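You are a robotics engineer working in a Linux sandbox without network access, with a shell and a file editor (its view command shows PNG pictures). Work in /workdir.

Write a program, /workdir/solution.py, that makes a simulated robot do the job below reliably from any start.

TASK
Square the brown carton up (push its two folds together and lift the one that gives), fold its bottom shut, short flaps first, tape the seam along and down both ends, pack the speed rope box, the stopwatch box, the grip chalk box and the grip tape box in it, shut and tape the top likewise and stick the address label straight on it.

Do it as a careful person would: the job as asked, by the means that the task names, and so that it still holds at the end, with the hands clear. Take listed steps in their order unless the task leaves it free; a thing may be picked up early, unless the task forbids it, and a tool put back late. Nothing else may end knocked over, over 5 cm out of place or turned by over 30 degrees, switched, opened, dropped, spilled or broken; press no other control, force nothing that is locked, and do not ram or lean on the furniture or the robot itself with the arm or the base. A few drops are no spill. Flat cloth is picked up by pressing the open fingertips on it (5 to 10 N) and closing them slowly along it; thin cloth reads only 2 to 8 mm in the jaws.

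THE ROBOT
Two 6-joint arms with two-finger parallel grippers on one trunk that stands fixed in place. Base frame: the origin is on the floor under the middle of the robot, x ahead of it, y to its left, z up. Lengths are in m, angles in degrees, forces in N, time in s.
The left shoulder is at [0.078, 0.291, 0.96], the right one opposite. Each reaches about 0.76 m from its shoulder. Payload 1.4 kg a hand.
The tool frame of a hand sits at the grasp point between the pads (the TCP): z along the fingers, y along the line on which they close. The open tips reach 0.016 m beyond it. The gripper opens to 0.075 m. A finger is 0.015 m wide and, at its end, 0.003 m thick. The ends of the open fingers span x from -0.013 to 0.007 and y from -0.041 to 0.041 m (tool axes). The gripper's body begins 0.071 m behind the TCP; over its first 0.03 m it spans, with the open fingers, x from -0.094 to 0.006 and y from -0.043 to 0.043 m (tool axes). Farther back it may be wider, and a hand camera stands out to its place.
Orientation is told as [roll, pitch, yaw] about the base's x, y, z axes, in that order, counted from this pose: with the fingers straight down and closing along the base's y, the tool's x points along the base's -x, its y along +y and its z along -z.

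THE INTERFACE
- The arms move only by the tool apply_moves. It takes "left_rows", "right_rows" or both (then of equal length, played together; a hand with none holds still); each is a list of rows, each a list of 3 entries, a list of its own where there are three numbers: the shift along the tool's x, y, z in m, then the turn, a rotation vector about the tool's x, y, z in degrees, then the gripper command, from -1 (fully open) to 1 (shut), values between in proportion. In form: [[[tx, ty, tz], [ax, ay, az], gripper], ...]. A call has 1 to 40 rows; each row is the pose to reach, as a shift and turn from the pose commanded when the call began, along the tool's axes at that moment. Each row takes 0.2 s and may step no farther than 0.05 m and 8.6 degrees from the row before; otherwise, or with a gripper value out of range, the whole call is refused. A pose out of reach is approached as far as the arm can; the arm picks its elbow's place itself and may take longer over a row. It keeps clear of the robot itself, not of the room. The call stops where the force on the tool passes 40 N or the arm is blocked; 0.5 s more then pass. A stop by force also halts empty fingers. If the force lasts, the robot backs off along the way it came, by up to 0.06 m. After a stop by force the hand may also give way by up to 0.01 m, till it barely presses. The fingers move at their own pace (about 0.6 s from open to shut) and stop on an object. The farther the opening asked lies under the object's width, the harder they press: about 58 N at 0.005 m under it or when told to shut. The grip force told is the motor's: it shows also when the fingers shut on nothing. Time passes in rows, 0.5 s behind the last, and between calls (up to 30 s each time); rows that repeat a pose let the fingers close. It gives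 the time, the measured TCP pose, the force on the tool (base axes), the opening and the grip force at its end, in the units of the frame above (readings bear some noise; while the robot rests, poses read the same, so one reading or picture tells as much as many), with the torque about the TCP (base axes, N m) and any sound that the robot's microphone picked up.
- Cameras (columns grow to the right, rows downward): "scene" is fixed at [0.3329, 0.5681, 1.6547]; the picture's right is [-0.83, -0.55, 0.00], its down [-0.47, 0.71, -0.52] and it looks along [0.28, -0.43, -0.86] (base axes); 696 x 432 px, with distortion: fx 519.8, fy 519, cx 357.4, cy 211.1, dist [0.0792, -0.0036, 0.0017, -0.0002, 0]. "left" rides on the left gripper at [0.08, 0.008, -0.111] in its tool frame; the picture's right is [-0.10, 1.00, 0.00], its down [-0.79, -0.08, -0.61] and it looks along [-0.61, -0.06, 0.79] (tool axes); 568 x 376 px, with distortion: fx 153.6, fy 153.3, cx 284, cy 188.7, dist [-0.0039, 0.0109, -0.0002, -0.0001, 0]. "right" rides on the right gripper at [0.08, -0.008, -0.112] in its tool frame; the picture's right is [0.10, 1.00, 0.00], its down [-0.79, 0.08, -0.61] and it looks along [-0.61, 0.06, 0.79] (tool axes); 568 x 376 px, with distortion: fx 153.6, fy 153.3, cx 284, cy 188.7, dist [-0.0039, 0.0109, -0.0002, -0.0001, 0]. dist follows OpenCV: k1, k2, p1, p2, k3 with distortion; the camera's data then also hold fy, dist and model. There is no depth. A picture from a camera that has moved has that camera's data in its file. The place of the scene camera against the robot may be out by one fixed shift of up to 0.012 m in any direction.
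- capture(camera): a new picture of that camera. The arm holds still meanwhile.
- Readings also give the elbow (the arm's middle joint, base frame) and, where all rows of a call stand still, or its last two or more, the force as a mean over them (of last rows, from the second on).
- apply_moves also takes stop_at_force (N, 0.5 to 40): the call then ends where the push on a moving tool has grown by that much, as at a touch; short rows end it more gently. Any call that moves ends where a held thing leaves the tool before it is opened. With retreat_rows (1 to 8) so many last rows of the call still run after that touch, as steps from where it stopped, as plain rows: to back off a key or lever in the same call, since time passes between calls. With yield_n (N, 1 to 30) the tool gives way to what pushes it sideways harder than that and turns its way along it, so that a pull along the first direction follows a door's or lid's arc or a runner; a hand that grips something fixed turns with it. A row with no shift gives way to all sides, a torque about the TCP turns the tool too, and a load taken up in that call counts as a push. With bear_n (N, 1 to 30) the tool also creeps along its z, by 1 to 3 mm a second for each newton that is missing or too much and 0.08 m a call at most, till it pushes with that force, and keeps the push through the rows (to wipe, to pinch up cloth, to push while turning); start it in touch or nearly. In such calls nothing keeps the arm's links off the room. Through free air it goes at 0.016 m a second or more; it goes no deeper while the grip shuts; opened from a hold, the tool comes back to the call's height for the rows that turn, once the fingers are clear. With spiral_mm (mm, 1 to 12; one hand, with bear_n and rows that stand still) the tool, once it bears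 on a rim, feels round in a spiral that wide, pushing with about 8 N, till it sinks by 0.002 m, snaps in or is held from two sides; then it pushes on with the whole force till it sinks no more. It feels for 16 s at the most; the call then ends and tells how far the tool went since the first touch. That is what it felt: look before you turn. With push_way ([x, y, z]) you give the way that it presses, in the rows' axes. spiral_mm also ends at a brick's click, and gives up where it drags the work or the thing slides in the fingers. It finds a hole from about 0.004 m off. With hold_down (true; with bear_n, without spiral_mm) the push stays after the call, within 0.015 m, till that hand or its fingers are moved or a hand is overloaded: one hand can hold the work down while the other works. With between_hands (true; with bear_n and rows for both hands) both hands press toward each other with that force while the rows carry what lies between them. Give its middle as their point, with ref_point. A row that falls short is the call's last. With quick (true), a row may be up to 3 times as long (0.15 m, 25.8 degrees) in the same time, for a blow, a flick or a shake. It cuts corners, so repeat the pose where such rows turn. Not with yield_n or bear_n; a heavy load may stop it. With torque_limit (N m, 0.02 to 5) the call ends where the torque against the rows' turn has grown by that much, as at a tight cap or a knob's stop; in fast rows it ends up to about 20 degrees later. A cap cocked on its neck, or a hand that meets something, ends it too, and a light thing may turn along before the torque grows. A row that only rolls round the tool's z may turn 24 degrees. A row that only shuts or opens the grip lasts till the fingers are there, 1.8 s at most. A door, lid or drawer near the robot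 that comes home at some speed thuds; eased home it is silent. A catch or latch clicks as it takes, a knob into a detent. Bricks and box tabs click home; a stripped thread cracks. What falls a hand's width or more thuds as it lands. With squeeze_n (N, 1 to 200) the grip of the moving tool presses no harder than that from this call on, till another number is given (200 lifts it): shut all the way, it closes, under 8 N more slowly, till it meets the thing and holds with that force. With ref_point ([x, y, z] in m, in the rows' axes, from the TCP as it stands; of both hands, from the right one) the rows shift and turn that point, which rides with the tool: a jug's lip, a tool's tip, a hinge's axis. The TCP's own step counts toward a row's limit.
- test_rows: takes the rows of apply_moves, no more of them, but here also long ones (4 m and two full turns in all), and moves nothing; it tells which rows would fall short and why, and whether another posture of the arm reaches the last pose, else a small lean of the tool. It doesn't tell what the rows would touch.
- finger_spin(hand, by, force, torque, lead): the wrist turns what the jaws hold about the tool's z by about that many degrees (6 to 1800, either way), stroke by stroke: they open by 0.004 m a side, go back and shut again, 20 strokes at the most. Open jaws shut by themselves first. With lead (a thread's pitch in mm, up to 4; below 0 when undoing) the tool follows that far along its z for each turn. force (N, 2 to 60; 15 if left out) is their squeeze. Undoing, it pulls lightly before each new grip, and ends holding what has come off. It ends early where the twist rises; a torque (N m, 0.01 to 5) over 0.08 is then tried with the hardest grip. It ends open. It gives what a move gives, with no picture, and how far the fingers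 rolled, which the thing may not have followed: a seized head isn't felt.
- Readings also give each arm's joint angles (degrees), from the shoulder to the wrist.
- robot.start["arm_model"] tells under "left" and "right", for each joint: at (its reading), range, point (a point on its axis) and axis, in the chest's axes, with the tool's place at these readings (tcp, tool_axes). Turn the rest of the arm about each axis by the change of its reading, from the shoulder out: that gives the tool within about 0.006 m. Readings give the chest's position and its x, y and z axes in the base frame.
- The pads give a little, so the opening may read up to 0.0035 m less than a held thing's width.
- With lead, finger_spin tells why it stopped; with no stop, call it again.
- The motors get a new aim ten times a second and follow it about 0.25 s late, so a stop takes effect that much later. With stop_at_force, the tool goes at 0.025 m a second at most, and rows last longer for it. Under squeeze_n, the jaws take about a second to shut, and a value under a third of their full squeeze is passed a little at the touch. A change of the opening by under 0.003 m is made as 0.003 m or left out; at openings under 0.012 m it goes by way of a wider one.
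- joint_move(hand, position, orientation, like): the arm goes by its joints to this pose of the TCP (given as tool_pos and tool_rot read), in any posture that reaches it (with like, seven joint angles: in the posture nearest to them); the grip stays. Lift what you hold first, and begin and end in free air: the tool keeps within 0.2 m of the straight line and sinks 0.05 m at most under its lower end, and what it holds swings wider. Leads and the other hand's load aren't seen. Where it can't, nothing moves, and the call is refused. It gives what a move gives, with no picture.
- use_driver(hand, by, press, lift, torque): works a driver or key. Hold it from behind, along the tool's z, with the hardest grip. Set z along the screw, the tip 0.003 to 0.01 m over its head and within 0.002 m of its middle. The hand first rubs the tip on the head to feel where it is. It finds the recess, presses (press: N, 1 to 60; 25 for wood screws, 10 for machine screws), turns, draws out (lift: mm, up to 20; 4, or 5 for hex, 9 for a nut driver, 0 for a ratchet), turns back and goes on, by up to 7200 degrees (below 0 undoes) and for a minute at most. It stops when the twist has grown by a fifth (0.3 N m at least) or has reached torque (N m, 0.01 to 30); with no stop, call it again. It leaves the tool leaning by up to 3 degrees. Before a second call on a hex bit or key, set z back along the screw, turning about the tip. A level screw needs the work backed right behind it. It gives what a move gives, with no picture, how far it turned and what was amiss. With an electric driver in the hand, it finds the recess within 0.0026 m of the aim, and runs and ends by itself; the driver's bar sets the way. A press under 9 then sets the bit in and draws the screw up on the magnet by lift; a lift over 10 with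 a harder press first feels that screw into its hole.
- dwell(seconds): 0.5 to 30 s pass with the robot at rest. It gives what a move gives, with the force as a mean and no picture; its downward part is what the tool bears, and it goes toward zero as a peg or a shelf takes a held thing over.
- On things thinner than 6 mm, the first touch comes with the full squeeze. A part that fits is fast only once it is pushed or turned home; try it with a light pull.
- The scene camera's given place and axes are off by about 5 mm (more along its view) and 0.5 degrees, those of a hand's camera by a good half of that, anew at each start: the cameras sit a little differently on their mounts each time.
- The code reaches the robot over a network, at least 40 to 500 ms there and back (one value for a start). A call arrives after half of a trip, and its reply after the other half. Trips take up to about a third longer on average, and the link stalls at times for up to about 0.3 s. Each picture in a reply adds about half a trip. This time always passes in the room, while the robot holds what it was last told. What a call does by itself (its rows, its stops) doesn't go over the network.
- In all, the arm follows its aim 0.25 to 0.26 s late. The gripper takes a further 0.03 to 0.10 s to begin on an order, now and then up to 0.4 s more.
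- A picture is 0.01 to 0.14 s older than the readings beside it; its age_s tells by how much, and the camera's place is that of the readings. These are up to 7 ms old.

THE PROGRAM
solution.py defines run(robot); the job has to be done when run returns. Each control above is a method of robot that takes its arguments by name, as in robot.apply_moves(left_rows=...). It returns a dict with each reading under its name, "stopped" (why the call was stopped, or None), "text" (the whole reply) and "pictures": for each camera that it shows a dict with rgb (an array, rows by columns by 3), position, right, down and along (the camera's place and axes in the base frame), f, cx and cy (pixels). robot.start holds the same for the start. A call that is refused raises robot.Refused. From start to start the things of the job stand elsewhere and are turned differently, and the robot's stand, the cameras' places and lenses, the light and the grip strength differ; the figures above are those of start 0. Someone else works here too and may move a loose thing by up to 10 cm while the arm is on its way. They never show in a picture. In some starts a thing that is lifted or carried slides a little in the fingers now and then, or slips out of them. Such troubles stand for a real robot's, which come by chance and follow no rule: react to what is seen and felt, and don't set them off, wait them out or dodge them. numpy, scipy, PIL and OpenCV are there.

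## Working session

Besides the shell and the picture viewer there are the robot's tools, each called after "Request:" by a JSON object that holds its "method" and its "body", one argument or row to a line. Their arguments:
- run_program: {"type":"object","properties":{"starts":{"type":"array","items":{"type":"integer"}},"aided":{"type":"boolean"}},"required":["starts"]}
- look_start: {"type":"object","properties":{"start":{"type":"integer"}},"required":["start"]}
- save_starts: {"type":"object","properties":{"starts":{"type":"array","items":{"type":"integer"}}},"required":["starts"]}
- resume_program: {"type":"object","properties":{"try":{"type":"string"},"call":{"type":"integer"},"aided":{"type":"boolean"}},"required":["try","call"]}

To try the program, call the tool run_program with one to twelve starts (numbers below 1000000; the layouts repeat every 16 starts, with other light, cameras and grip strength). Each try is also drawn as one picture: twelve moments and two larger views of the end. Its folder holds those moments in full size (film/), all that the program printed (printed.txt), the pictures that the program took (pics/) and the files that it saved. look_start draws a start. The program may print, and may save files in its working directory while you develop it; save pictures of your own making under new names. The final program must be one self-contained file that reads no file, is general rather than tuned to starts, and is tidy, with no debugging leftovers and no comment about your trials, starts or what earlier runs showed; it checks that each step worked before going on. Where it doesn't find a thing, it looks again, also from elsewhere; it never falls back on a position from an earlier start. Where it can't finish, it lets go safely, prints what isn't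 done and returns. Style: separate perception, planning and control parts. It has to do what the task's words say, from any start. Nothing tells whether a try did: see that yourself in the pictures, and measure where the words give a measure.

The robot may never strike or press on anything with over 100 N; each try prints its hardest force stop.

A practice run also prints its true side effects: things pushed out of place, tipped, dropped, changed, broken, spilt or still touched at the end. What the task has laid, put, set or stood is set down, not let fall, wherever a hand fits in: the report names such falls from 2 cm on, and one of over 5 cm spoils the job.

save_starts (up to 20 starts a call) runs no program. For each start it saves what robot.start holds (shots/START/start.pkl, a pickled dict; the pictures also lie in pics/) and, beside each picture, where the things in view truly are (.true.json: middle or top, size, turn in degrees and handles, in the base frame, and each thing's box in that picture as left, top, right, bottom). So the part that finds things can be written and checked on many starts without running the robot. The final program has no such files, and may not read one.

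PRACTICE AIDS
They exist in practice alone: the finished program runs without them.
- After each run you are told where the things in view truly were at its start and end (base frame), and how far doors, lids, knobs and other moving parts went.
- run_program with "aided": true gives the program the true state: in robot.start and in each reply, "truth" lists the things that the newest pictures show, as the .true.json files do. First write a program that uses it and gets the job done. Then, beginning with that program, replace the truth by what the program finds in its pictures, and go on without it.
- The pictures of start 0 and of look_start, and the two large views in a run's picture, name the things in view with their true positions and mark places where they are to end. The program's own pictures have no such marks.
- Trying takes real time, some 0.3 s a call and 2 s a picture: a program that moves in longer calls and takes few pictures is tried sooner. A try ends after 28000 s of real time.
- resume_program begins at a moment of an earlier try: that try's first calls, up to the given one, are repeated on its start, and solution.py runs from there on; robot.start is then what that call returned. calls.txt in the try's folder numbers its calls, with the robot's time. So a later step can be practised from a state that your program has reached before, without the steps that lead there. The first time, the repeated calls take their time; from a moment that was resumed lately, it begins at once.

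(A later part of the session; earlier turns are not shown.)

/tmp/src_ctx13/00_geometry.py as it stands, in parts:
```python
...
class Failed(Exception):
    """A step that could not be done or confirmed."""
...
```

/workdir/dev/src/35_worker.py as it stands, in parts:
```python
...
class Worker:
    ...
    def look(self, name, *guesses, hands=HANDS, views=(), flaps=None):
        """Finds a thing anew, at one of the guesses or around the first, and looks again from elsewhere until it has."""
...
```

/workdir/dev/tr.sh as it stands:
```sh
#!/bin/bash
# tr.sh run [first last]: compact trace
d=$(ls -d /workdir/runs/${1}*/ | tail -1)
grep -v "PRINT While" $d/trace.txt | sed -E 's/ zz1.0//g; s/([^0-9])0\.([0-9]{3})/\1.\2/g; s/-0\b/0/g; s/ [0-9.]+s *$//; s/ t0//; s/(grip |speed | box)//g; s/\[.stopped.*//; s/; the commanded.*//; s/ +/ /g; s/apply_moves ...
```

```bash
cd /workdir/dev; ./tr.sh 103_start9 36 100 | head -50; cat src/30_control.py
```

```text
36 52s square_up
 36 52s make_room (.383,-.068,.729) y-90 zz0.0 sh3 up[0 0 0 0]
 36 52s shift_box rope 3
 36 52s ferry rope (.441,.384,.740) y0
 ~38 rope 1v (.443,.347,.738) y102 sup0.49 ERR 3,-2,0 y0.2
 ~49 rope 1v (.435,.386,.740) y0 sup0.63 ERR 1,0,2 y0.0
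 49 112s shift_box chalk 3
 49 112s ferry chalk (.336,.294,.740) y0
 ~51 chalk 1v (.470,.183,.738) y15 sup0.57 ERR -1,-1,0 y0.1
 ~62 chalk 1v (.337,.295,.740) y0 sup0.53 ERR -1,1,2 y0.2
 62 142s shift_box tape 3
 62 142s shift_box stopwatch 3
 62 142s ferry stopwatch (.249,.358,.736) y0
 ~64 stopwatch 1v (.308,.201,.734) y-177 sup0.53 ERR -2,-1,0 y0.0
 !! 72 ["left hand out of reach, approached as far as the arm can: row 1 (row 1: the arm would meet the robot's body; short by .005 m and 0.0 degrees)
 74 FAILED in ferry: a pose was out of reach
 74 166s recover
 ~81 carton 2v (.380,-.066,.728) y-90 zz0.0 sh3 up[0 0 0 0] sup0.51 ERR -2,1,0 y0.1 t1 sh0 up[0 0 nan 0]
 88 194s ferry stopwatch (.250,.357,.736) y0
 ~90 stopwatch 1v (.308,.202,.734) y-176 sup0.54 ERR -1,0,0 y0.3
 !! 98 ["left hand out of reach, approached as far as the arm can: row 1 (row 1: the arm would meet the robot's body; short by .004 m and 0.0 degrees)
 100 FAILED in ferry: a pose was out of reach
 100 217s recover


# =====================================================================================
# Control: motion of the two hands
# =====================================================================================

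class Hands:
    """Moves the hands along paths of true poses, making up for the joints' offsets, give and friction."""

    FRICTION, LOAD_FRICTION = vec(0.45, 0.33, 0.3, 0.75, 0.7, 0.75), 0.17
    STIFFNESS, GREATEST_GIVE = np.radians(vec(80, 80, 80, 10, 10, 10)), vec(9.6, 9.6, 9.6, 13, 25, 13)

    def __init__(self, robot):
        self.robot, self.reading, self.heard = robot, robot.start, []
        self.arms = {hand: Arm(hand) for hand in HANDS}
        self.sent = {hand: self.read_pose(hand) for hand in HANDS}
        self.jaws = {hand: WIDE for hand in HANDS}
        self.load = {hand: None for hand in HANDS}
        self.aim, self.lead, self.trim, self.push = {}, {}, {}, {}
        for hand, arm in self.arms.items():
            arm.mount = arm.nominal_mount = self.sent[hand].inverse() @ Camera(robot.start["pictures"][hand]).pose
            self.aim_at_rest(hand)

    # ---- readings

    def call(self, control, **arguments):
        reply = getattr(self.robot, control)(**arguments)
        if "left_tool_pos" in reply:
            self.reading = reply
        self.heard += [word for line in re.findall(r"heard: (.*)", reply["text"]) for word in re.findall(r"\w+", line)]
        return reply

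    def read_pose(self, hand):
        return Pose(self.reading[hand + "_tool_pos"], from_rpy(*self.reading[hand + "_tool_rot"]))

    def readings(self, hand):
        return np.delete(np.array(self.reading[hand + "_joint angles"], float), 2)

    def opening(self, hand):
        return self.reading[hand + "_width"]

    def torques(self, hand, angles, wrench):
        """The joints' torques that exert this wrench and bear what the hand carries."""
        arm = self.arms[hand]
        if self.load[hand]:
            weight, centre = self.load[hand]
            wrench = wrench + weight * np.r_[Z, np.cross(arm.tool(angles).R @ centre, Z)]
        return arm.jacobian(angles).T @ wrench

    def angles(self, hand):
        """The joints' true angles."""
        arm = self.arms[hand]
        angles = self.readings(hand) + arm.offsets
        return angles - arm.FLEX * (arm.weight(angles) + self.torques(hand, angles, self.push[hand]))

    def pose(self, hand):
        """Where the tool truly is."""
        return self.arms[hand].tool(self.angles(hand))

    def target(self, hand):
        """Where the tool was last told to be."""
        return self.arms[hand].tool(self.aim[hand])

    def lag(self, hand):
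        """By how much the fingertips fall short of their target."""
        return self.target(hand).at(TIP) - self.pose(hand).at(TIP)

    def exerted(self, hand):
        """The force that the tool exerts, from how far the joints are held back."""
        arm, angles = self.arms[hand], self.angles(hand)
        told = Arm(hand).solve(self.sent[hand]) - self.lead[hand] - self.trim[hand]
        torque = self.STIFFNESS * (told - self.readings(hand)) - self.torques(hand, angles, np.zeros(6))
        J = arm.jacobian(angles)
        at_tip = J[:3] + np.cross(J[3:].T, arm.tool(angles).R @ TIP).T
        weight = 1 / (self.STIFFNESS * self.FRICTION + self.LOAD_FRICTION * abs(arm.weight(angles)))
        return np.linalg.lstsq(at_tip.T * weight[:, None], torque * weight, rcond=None)[0]

    def picture(self, hand):
        """A view from a hand's camera, with the robot's own parts marked in it."""
        view, arm, other = View(self.call("capture", camera=hand)["pictures"][hand], hand), self.arms[hand], OTHER[hand]
        view.angles, view.pose = self.angles(hand) - arm.offsets, self.pose(hand) @ arm.mount
        view.hidden = gripper_mask(view, arm, self.opening(hand))
        own = arm_balls(arm, self.angles(hand), self.opening(hand))[-11:]
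        view.mark_robot(np.vstack([own, arm_balls(self.arms[other], self.angles(other), self.opening(other))]))
        return view

    # ---- motion

    def aim_at_rest(self, hand):
        self.lead[hand], self.trim[hand], self.push[hand] = np.zeros((3, 6))
        self.aim[hand] = self.angles(hand)

    def order(self, hand, angles, wrench):
        """The readings to ask for, friction aside, to stand at these angles with this wrench; and the friction there."""
        arm, torques = self.arms[hand], self.torques(hand, angles, wrench)
        borne = arm.weight(angles) + torques
        return (angles - arm.offsets + arm.FLEX * borne + torques / self.STIFFNESS,
                self.FRICTION + self.LOAD_FRICTION * abs(borne) / self.STIFFNESS)

    def bearable(self, hand, angles, wrench):
        """As much of the wrench as the joints can exert without the robot taking the arm for blocked."""
        idle, friction = self.order(hand, angles, np.zeros(6))
        give = (1 + self.LOAD_FRICTION) * abs(self.order(hand, angles, wrench)[0] - idle)
        return wrench / max(1, (give / (self.GREATEST_GIVE - friction)).max())

    def play(self, tracks, rest=1, **options):
        """Plays tracks of (angles, jaws, wrench), one entry a row, for one hand or both together."""
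        rows = {}
        for hand, track in tracks.items():
            arm, lead, trim = self.arms[hand], self.lead[hand], self.trim[hand]
            last, rows[hand] = self.order(hand, self.aim[hand], self.push[hand])[0], []
            for angles, jaws, wrench in track + track[-1:] * rest:
                order, friction = self.order(hand, angles, wrench)
                lead = np.clip(lead + 6 * (order - last), -friction, friction)
                trim, last = trim * np.exp(-abs(order - last) / 12), order
                rows[hand].append((arm.nominal(np.clip(order + lead + trim, arm.LOW + 0.3, arm.HIGH - 0.3)), jaws))
            self.aim[hand], self.lead[hand], self.trim[hand], self.push[hand] = angles, lead, trim, wrench
        steps, last = [], {hand: self.sent[hand] for hand in tracks}
        for row in zip(*rows.values()):
            gaps = np.array([last[hand].gap(pose) for hand, (pose, _) in zip(tracks, row)])
            parts = int((gaps / (0.048, 8.3)).max()) + 1
            steps += [{hand: (last[hand].blend(pose, k / parts), jaws) for hand, (pose, jaws) in zip(tracks, row)}
                      for k in range(1, parts + 1)]
            last = {hand: pose for hand, (pose, _) in zip(tracks, row)}
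        for begin in range(0, len(steps), 40):
            self.send(steps[begin:begin + 40], options)

    def send(self, steps, options):
        arguments = {}
        for hand in steps[0]:
            back = self.sent[hand].inverse()
            moves = [(back @ step[hand][0], step[hand][1]) for step in steps]
            arguments[hand + "_rows"] = [[move.p.tolist(), rotvec(move.R).tolist(), float(np.clip(1 - 2 * jaws / WIDE, -1, 1))]
                                         for move, jaws in moves]
            self.sent[hand], self.jaws[hand] = steps[-1][hand]
        try:
            reply = self.call("apply_moves", **arguments, **options)
            trouble = reply["stopped"] or "out of reach" in reply["text"] and "a pose was out of reach"
        except self.robot.Refused as refusal:
            trouble = str(refusal)
        if trouble:
            for hand in HANDS:
                self.resync(hand)
            raise Failed(trouble)

    def resync(self, hand):
        """Makes the commanded pose known again after a call that ended early."""
        pose = self.read_pose(hand)
        with contextlib.suppress(self.robot.Refused):
            self.call("joint_move", hand=hand, position=pose.p.tolist(), orientation=to_rpy(pose.R).tolist(),
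                      like=list(self.reading[hand + "_joint angles"]))
        self.sent[hand] = pose
        self.aim_at_rest(hand)

    def follow(self, speed=0.12, spin=30.0, rest=1, curved=False, options=None, **paths):
        """Moves through waypoints (poses or Ways), given per hand; both hands keep in step.

        Legs are straight, or with `curved` straight in joint space."""
        tracks = {hand: [] for hand in paths}
        state = {hand: (self.target(hand), self.aim[hand], self.jaws[hand], self.push[hand]) for hand in paths}
        for ways in zip(*paths.values()):
            goal, count = {}, 1
            for hand, way in zip(paths, ways):
                way = way if isinstance(way, Way) else Way(way)
                before, angles_before, jaws, wrench_before = state[hand]
                pose = way.pose_for(self.arms[hand]) if way.pose else before
                angles = self.reach(hand, pose) if way.pose else angles_before
                wrench = wrench_before if way.push is None else np.r_[way.push, np.cross(pose.R @ way.at, way.push)]
                goal[hand] = (pose, angles, jaws if way.jaws is None else way.jaws, self.bearable(hand, angles, wrench))
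                distance, angle = before.gap(pose)
                seconds = max(distance / speed, angle / spin, abs(angles - angles_before).max() / (1.5 * spin),
                              np.linalg.norm((wrench - wrench_before)[:3]) / 12)
                count = max(count, int(np.ceil(seconds / 0.2 - 1e-3)))
            for hand in paths:
                (a, qa, _, wa), (b, qb, jaws, wb) = state[hand], goal[hand]
                tracks[hand] += [(qa + t * (qb - qa) if curved or a is b else self.reach(hand, a.blend(b, t)),
                                  jaws, wa + t * (wb - wa)) for t in np.arange(1, count + 1) / count]
            state = goal
        for hand, track in tracks.items():
            (before, _, _), (angles, jaws, wrench) = ([(self.aim[hand], 0, 0)] + track)[-2:]
            track[-1:-1] = [(before + t * (angles - before), jaws, wrench) for t in (0.6, 0.88) if rest]
        self.play(tracks, rest, **(options or {}))

    def reach(self, hand, pose):
        angles = self.arms[hand].solve(pose)
        if self.arms[hand].margin(angles) < -4:
            raise Failed(f"the {hand} hand cannot reach {np.round(pose.p, 3).tolist()}")
        return angles

    def move(self, hand, *waypoints, **settings):
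        self.follow(**{hand: waypoints}, **settings)

    def together(self, *moments, **settings):
        """Moves through moments, each of which gives the waypoints of the hands by name."""
        self.follow(**{hand: [moment[hand] for moment in moments] for hand in moments[0]}, **settings)

    def shift(self, hand, by, **settings):
        self.move(hand, self.arms[hand].eased(self.target(hand) + by), **settings)

    def settle(self, *hands, within=0.002):
        """In free air, trims away what the hands are off their targets."""
        for _ in range(3):
            off = [hand for hand in hands if np.linalg.norm(self.lag(hand)) > within]
            if not off:
                return
            for hand in off:
                error, friction = self.aim[hand] - self.angles(hand), self.order(hand, self.aim[hand], self.push[hand])[1]
                way, astray = np.sign(error), abs(error) > 0.12
                ahead = np.clip(way * (self.lead[hand] + self.trim[hand] + error), 0.8 * friction, friction + 1.5)
                self.lead[hand] = np.where(astray, way * friction, self.lead[hand])
                self.trim[hand] = np.where(astray, way * (ahead - friction), self.trim[hand])
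            self.follow(**{hand: [Way()] for hand in off})

    def relieve(self, hand):
        """Stops the hand pressing on whatever holds it off its target; returns whether anything did."""
        lag = self.lag(hand)
        if np.linalg.norm(lag) > 0.008:
            self.move(hand, Way(self.target(hand) - lag + 0.002 * unit(lag), push=FREE), speed=0.05, rest=2)
        return np.linalg.norm(lag) > 0.008

    def lower(self, hand, way):
        """Goes to a waypoint bit by bit, and stays where something bears the hand first; returns whether it got there."""
        start, goal = self.target(hand), way.pose_for(self.arms[hand])
        for share in np.linspace(0, 1, 2 + int(start.gap(goal)[0] / 0.011))[1:]:
            self.move(hand, start.blend(goal, share), speed=0.04, rest=2)
            if self.lag(hand)[2] < -0.007 and self.relieve(hand):
                return False
        return True

    def set_jaws(self, hand, *openings):
        self.move(hand, *[Way(jaws=opening) for opening in openings], rest=3)

    def grip(self, hand, squeeze):
        """Shuts the jaws with this force and returns the opening at which they stopped."""
        self.move(hand, Way(jaws=SHUT), rest=6, options={"squeeze_n": squeeze})
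        return self.opening(hand)
```

```bash
cd /workdir; ls; wc -l dev/src/*; cat solution.py; ls runs | tail -20
```

```text
dev
pics
runs
shots
solution.py
start0
v
   254 dev/src/00_geometry.py
   301 dev/src/05_models.py
   282 dev/src/08_seeing.py
   170 dev/src/10_calibration.py
    61 dev/src/12_tracking.py
   381 dev/src/20_gestures.py
   241 dev/src/25_planning.py
   236 dev/src/30_control.py
   298 dev/src/35_worker.py
   844 dev/src/40_skills.py
    21 dev/src/60_job.py
  3089 total
import sys; sys.path.insert(0,'/workdir/dev')
from hooks import *
S.aid=True
def run(robot): full(robot)
099_start3
100_start3
101_start0
101_start1
102_start10
102_start2
102_start4
102_start5
102_start6
102_start7
102_start8
102_start9
103_start11
103_start12
103_start13
103_start14
103_start15
103_start4
103_start8
103_start9
```

```bash
cd /workdir
sed -n 1,330p dev/src/40_skills.py
```

```text
# =====================================================================================
# The job: moving the carton about
# =====================================================================================

UPSIDE_DOWN, UPRIGHT = MAT + 0.124, MAT + 0.05
SHUT_FLAPS = dict.fromkeys(range(4), 90)
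ASIDE = 0.054


def mat_front(worker):
    return worker.things["mat"].pose.p[0] - MAT_SIZE[0] / 2


def mat_right(worker):
    return worker.things["mat"].pose.p[1] - MAT_SIZE[1] / 2


def bring(worker, wish, needs, move, turns=(0,), content=0.8):
    """Moves the carton, by move(worker, goal), until it stands about as well for needs(carton) as it can."""
    planner = worker.planner
    if planner.merit("carton", worker.carton, needs) > content:
        return
    goal = planner.station("carton", wish, needs, turns)
    best = planner.merit("carton", goal, needs)

    def there():
        distance, angle = worker.carton.pose.gap(goal.pose)
        return distance < 0.008 and angle < 3 or distance < 0.03 and angle < 7 and planner.merit("carton", worker.carton, needs) > best - 0.25

    try:
        worker.until(there, lambda: move(worker, goal), "move the carton", 5)
    except Failed:
        if planner.merit("carton", worker.carton, needs) < min(0, best - 0.5):
            raise


def glide_poses(worker, goal):
    """The carton's poses, closely spaced, on a free way to its goal."""
    path = [worker.carton.pose] + worker.planner.glide("carton", worker.carton, goal)
    return [a.blend(b, t) for a, b in zip(path, path[1:]) for t in np.linspace(0, 1, 2 + int(a.gap(b)[1] / 6))[1:]]


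def drag_flat(worker, goal):
    """Slides the flat carton under two fingertips, through 30 degrees at the most."""
    hands, start = worker.hands, worker.carton.pose
    poses = [pose for pose in glide_poses(worker, goal) if start.gap(pose)[1] < 31]
    across = rz(wrap(start.yaw - poses[-1].yaw) / 2) @ Y
    spots = {hand: start.local(start.p + 0.003 * Z - 0.085 * side * across) for hand, side in SIDE.items()}

    def pressing(pose, before=None):
        pulls = {hand: pose.at(spot) - (before or pose).at(spot) for hand, spot in spots.items()}
        return {hand: fingertip_on(hand, pose.at(spots[hand]), 2.2 * pull / (np.linalg.norm(pull) + 0.001) - 4 * Z)
                for hand, pull in pulls.items()}

    worker.go(**shifted(pressing(start), 0.09 * Z))
    worker.confirm("carton", *HANDS)
    hands.together(shifted(pressing(start), 0.01 * Z), pressing(start), speed=0.06, rest=2)
    for before, pose in zip([start] + poses, poses):
        hands.together(pressing(before.blend(pose, 0.1), before), pressing(pose, before), speed=0.05, rest=0)
    hands.together(pressing(poses[-1]), shifted(pressing(poses[-1]), FREE), shifted(pressing(poses[-1]), 0.09 * Z), speed=0.08)
    worker.look("carton", worker.carton.but(pose=poses[-1]), worker.carton)


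def tow(worker, goal, hand, pose_on, weight):
    """Draws the open carton by a flap, and takes some of its weight off the mat."""
    hands, carton = worker.hands, worker.carton
    if hand not in worker.pinching:
        worker.pinch(hand, pose_on, 0.06 * Z, squeeze=50 if weight > Carton.WEIGHT else 30)
    worker.park(OTHER[hand])
    grasp, poses = carton.pose.inverse() @ hands.target(hand), glide_poses(worker, goal)
    lift = 0.004 * Z * (weight > 0)
    hands.load[hand] = weight, grasp.local(FREE) * (weight <= Carton.WEIGHT)
    hands.move(hand, *[Way(pose @ grasp + lift, push=FREE) for pose in [carton.pose] + poses], speed=0.05, spin=20)
    hands.load[hand] = None
    hands.move(hand, poses[-1] @ grasp, rest=2)
    worker.things["carton"] = goal
    worker.unpinch(hand, 0.06 * Z)
    worker.look("carton", goal, carton)


def take_by_the_sides(worker, hold):
    """Brings both fingertips to the long walls; hold(force, gap) gives their waypoints."""
    hands = worker.hands
    worker.go(**shifted(hold(0, 0.04), 0.05 * Z))
    hands.together(hold(0, 0.015), speed=0.08)
    hands.together(hold(0, 0), hold(9, 0), speed=0.04, rest=2)


def leave_the_sides(worker, hold):
    worker.hands.load.update(left=None, right=None)
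    worker.hands.together(hold(9, 0), hold(5, 0), hold(0, 0), hold(0, 0.03), speed=0.035)
    worker.hands.together(shifted(hold(0, 0.05), 0.06 * Z))


def side_hold(carton, force=0.0, gap=0.0):
    return by_the_sides(carton, carton.pose.p, -45, force, gap, 34)


def slide_by_the_sides(worker, goal):
    """Shifts the shut carton between two fingertips."""
    carton, poses = worker.carton, glide_poses(worker, goal)
    weight = carton.WEIGHT + sum(box.WEIGHT for box in worker.packed.values())
    take_by_the_sides(worker, functools.partial(side_hold, carton))
    worker.hands.load.update(left=(weight / 2, TIP), right=(weight / 2, TIP))
    worker.hands.together(*[side_hold(carton.but(pose=pose + 0.005 * Z), 9) for pose in [carton.pose] + poses], speed=0.05, spin=20)
    worker.things["carton"] = goal
    leave_the_sides(worker, functools.partial(side_hold, goal))
    worker.look("carton", goal, carton)


# =====================================================================================
# The job: moving the boxes about
# =====================================================================================

def box_at(worker, name, x, y, yaw):
    box = worker.things[name]
    return box.but(pose=Pose((x, y, MAT + box.size[2] / 2), rz(yaw)))


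def drag_box(worker, name, spot):
    """Draws a box that cannot be gripped where it lies toward a spot, with a fingertip on its top."""
    hands, box, plan = worker.hands, worker.things[name], worker.planner.drag(name, spot)
    if not plan:
        raise Failed(f"the {name} is out of reach")
    hand, touch, goal = plan
    back, shift = 0.04 * Z - 0.04 * (box.pose @ touch).R[:, 2], goal.pose.p - box.pose.p
    worker.go(**{hand: Way(box.pose @ touch, SHUT) + back})
    touch = Way(worker.confirm(name, hand).pose @ touch, SHUT)
    hands.move(hand, touch + 0.01 * Z, touch.pushing(-4 * Z), speed=0.05, rest=2)
    hands.move(hand, Way(push=2.5 * unit(shift) - 4 * Z), touch.pose + shift, Way(push=FREE), speed=0.03)
    hands.move(hand, touch + (shift + 0.015 * Z), touch + (shift + back))
    worker.look(name, goal, box, hands=[hand])


def ferry(worker, name, spot):
    """Moves a box to this spot if one grasp will do for it, and else nearer."""
    planner, box = worker.planner, worker.things[name]
    holds = planner.box_holds(name)
    if not holds:
        return drag_box(worker, name, spot)

    def needs(there):
        return [there], [{hand: Way(there.pose @ grasp.pose, grasp.jaws)}]

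    for _, hand, grasp in holds:
        goal = max((spot, spot.varied(0, 0, 180)), key=lambda there: planner.merit(name, there, needs))
        if abs(grasp.pose.R[1, 1]) > 0.999 and planner.merit(name, goal, needs) > 0.4:
            break
    else:
        _, hand, grasp = holds[0]
        x, y, _ = box.pose.blend(spot.pose, min(1, 0.18 / (box.pose.gap(spot.pose)[0] + 0.001))).p
        goal = planner.station(name, box_at(worker, name, x, y, box.pose.yaw), needs, (0, -20, 20), 0.18)
    worker.pick(hand, name, grasp, box.size[1], 25)
    worker.carry(hand, goal, grasp.jaws)
    worker.look(name, hands=[hand], views=[worker.picture(hand)])


def shift_box(worker, name, spot, will_do, tries):
    """Ferries a box toward spot() until will_do(box)."""
    def act():
        if worker.cargo:
            worker.put_back(*worker.cargo)
        ferry(worker, name, spot())

    worker.until(lambda: name in worker.packed or worker.things[name] and will_do(worker.things[name]), act, f"move the {name}", tries)


def make_room(worker, wish, needs, turns):
    """Moves boxes aside if they keep the carton from a good place."""
    planner = worker.planner
    for names in [()] + [(name,) for name in Box.KINDS] + [tuple(Box.KINDS)]:
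        place = planner.without(*names).station("carton", wish, needs, turns)
        if planner.without(*names).merit("carton", place, needs) > 0.65:
            break
    room = planner.room_for(*needs(place))

    def aside(box):
        return [box], [{"left": Way(box.pose @ box_grasp(box, 0, 0.02, 0), WIDE)}], room + (0, 0, 0, 0.01)

    def spot(name):
        x, y, _ = worker.things[name].pose.p
        return planner.station(name, box_at(worker, name, x, y + 0.08, 0), aside, (0, 30, -30, 60, -60, 90), 0.18)

    for name in names:
        with contextlib.suppress(Failed):
            shift_box(worker, name, functools.partial(spot, name), lambda box: clearance(room, Blocks(box.hull())) > 0.014, 3)


# =====================================================================================
# The job: squaring the carton up and standing it on its head
# =====================================================================================

def squaring_needs(carton):
    tube = carton.sheared(80, 3)
    first, second = Squaring(carton), Squaring(tube)
    return [carton, carton.sheared(130, 3)], [first.around(), first.raising(75), second.raising(95), {"right": second.overbending(135)},
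                                              {"right": Erecting(tube, tube).approach()[0]}]


def take_by_the_folds(worker):
    hands = worker.hands
    worker.go(**shifted(Squaring(worker.carton).around(), 0.12 * Z))
    carton = worker.confirm("carton", *HANDS)
    squaring = Squaring(carton)
    hands.together(shifted(squaring.around(), 0.015 * Z))
    hands.settle(*HANDS)
    hands.together(shifted(squaring.around(), -0.002 * Z), squaring.around(pressed=True), speed=0.03, rest=2)
    squaring = Squaring(carton.but(pose=carton.pose - (0.007 + hands.lag("left") @ squaring.along) * squaring.along))
    hands.move("right", Way(push=-Z), squaring.fold(squaring.start, -Z), speed=0.03, rest=2)
    return squaring


def lead_fold(hands, squaring, start, goal, force=4.0, rest=1):
    shears = np.linspace(start, goal, 2 + int(abs(goal - start) / 4))[1:]
    hands.together(*[squaring.raising(shear, force) for shear in shears], speed=0.04, rest=rest)
    if np.linalg.norm(hands.lag("right")) > 0.028:
        raise Failed("the fingers slipped off the folds")


def leave_the_fold(hands, squaring, start, goal):
    hands.move("right", *[squaring.fold(shear, gap=0.003) for shear in np.linspace(start, goal, 10)[1:]], speed=0.04)
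    hands.move("right", Way(hands.target("right"), 0.045) + (0.02 * squaring.along + 0.03 * Z))


def break_open(worker):
    """While the carton only tilts and does not open, the fingertips stay as far apart as they were."""
    hands, squaring = worker.hands, take_by_the_folds(worker)
    lead, flat = functools.partial(lead_fold, hands, squaring), squaring.FLAT

    def span():
        return np.linalg.norm(hands.pose("left").at(TIP) - hands.pose("right").at(TIP))

    lead(flat, flat, 2)
    for force in (15, 21, 27):
        lead(flat, flat, 9)
        squaring.floor -= (hands.lag("left") + hands.lag("right")) @ squaring.along / 2 * squaring.along
        lead(flat, flat, 9)
        wide = span()
        lead(flat, 10, 9)
        lead(10, 10, force, rest=3)
        lead(10, 38, force)
        if span() < wide - 0.01:
            lead(38, 78)
            leave_the_fold(hands, squaring, 78, 35)
            break
        lead(38, flat, 8)
    else:
        lead(flat, flat, 0)
    hands.move("left", Way(push=FREE), squaring.stop(0.03) + 0.05 * Z)
    worker.look("carton", *worker.carton.sheared(30, 3).likely_upsets())


def overbend_folds(worker):
    """The creases keep more than half of their greatest bend."""
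    hands, squaring = worker.hands, take_by_the_folds(worker)
    for start, goal in itertools.pairwise(np.linspace(squaring.start, 95, 3)):
        lead_fold(hands, squaring, start, goal)
    hands.move("right", squaring.overbending(100), speed=0.04, rest=3)
    hands.move("left", Way(push=FREE), squaring.stop(0.06) + 0.07 * Z, squaring.stop(0.16) + 0.18 * Z)
    hands.move("right", *[squaring.overbending(shear) for shear in np.linspace(100, 136, 8)[1:]], speed=0.04, rest=6)
    leave_the_fold(hands, squaring, 136, 88)
    worker.look("carton", *worker.carton.sheared(80, 3).likely_upsets())


def creasing_needs(lying, standing):
    erecting = Erecting(lying, standing)
    moments = [{"right": way} for way in erecting.ways()[2::2]]
    for hand, side in SIDE.items():
        holder = Way(side_pinch(standing, OTHER[hand], 2 + side), SHUT)
        moments += [{hand: short_flap_push(standing, hand, aside).way(angle), OTHER[hand]: holder}
                    for angle, aside in ((5, ASIDE), (45, ASIDE), (60, 0), (140, 0))]
    return [standing, erecting.tilted(33, 1, 0)], moments


def stand_on_its_head(worker):
    hands, lying = worker.hands, worker.carton
    wish = Carton(Pose((max(0.455, mat_front(worker) + 0.075), -0.06, UPSIDE_DOWN), rz(-90)), lying.shear)
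    standing = worker.planner.station("carton", wish, functools.partial(creasing_needs, lying), (0, -8, 8, 16))
    erecting = Erecting(lying, standing)
    worker.park("left")
    worker.go(right=erecting.approach()[0])
    hands.move("right", *erecting.approach()[1:], speed=0.05, rest=2)
    worker.close_on_flap("right", 8, 0.045)
    hands.load["right"] = 0.7, FREE
    hands.move("right", *erecting.ways()[:2], speed=0.06)
    worker.close_on_flap("right", 20, 0.03)
    hands.move("right", *erecting.ways()[2:], speed=0.08, rest=2)
    hands.load["right"] = None
    hands.move("right", Way(), rest=2)
    worker.look("carton", standing, lying)


def square_up(worker):
    flat, turns = worker.carton, (0, -10, 10, -20, 20)
    wish = flat.varied(0, 0, wrap(-90 - flat.pose.yaw) * 0.7)
    make_room(worker, wish, squaring_needs, turns)
    bring(worker, wish, squaring_needs, drag_flat, turns, 0.6)

    def act():
        shear = worker.carton.shear
        (break_open if shear < 15 else overbend_folds if shear < 66 else stand_on_its_head)(worker)

    worker.until(lambda: worker.carton.stands(), act, "square the carton up", 14)


# =====================================================================================
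# The job: folding the flaps
# =====================================================================================

def look_at_flaps(worker, expected):
    """Looks at the carton, whose flaps should now stand at these angles, or else about where they were."""
    carton = worker.carton
    ranges = {wall: (min(angle, carton.upper[wall]) - 10, min(90, max(angle, carton.upper[wall]) + 20)) for wall, angle in expected.items()}
    return worker.look("carton", carton.folded(expected), carton, flaps=ranges)


def swing(hands, pushes, start, goal, holder=None):
    """Turns flaps step by step, and pushes the harder the more they lag. A hand that holds the carton pushes back."""
    sign, angles, moments = np.sign(goal - start), dict.fromkeys(pushes, start), dict.fromkeys(pushes, 0.15)
    for _ in range(int(abs(goal - start) / 10) + 8):
        pace = min(sign * goal, sign * np.mean(list(angles.values())) + 14)
        ahead = {hand: sign * min(pace, sign * angle + 14) for hand, angle in angles.items()}
        ways = {hand: push.way(ahead[hand], moments[hand]) for hand, push in pushes.items()}
        if holder:
            ways[holder] = Way(push=ways[OTHER[holder]].push * (-1, -1, 0) - 2 * Z)
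        hands.together(ways, speed=0.04)
        for hand, push in pushes.items():
            angles[hand] = push.angle(hands.pose(hand), ahead[hand])
```

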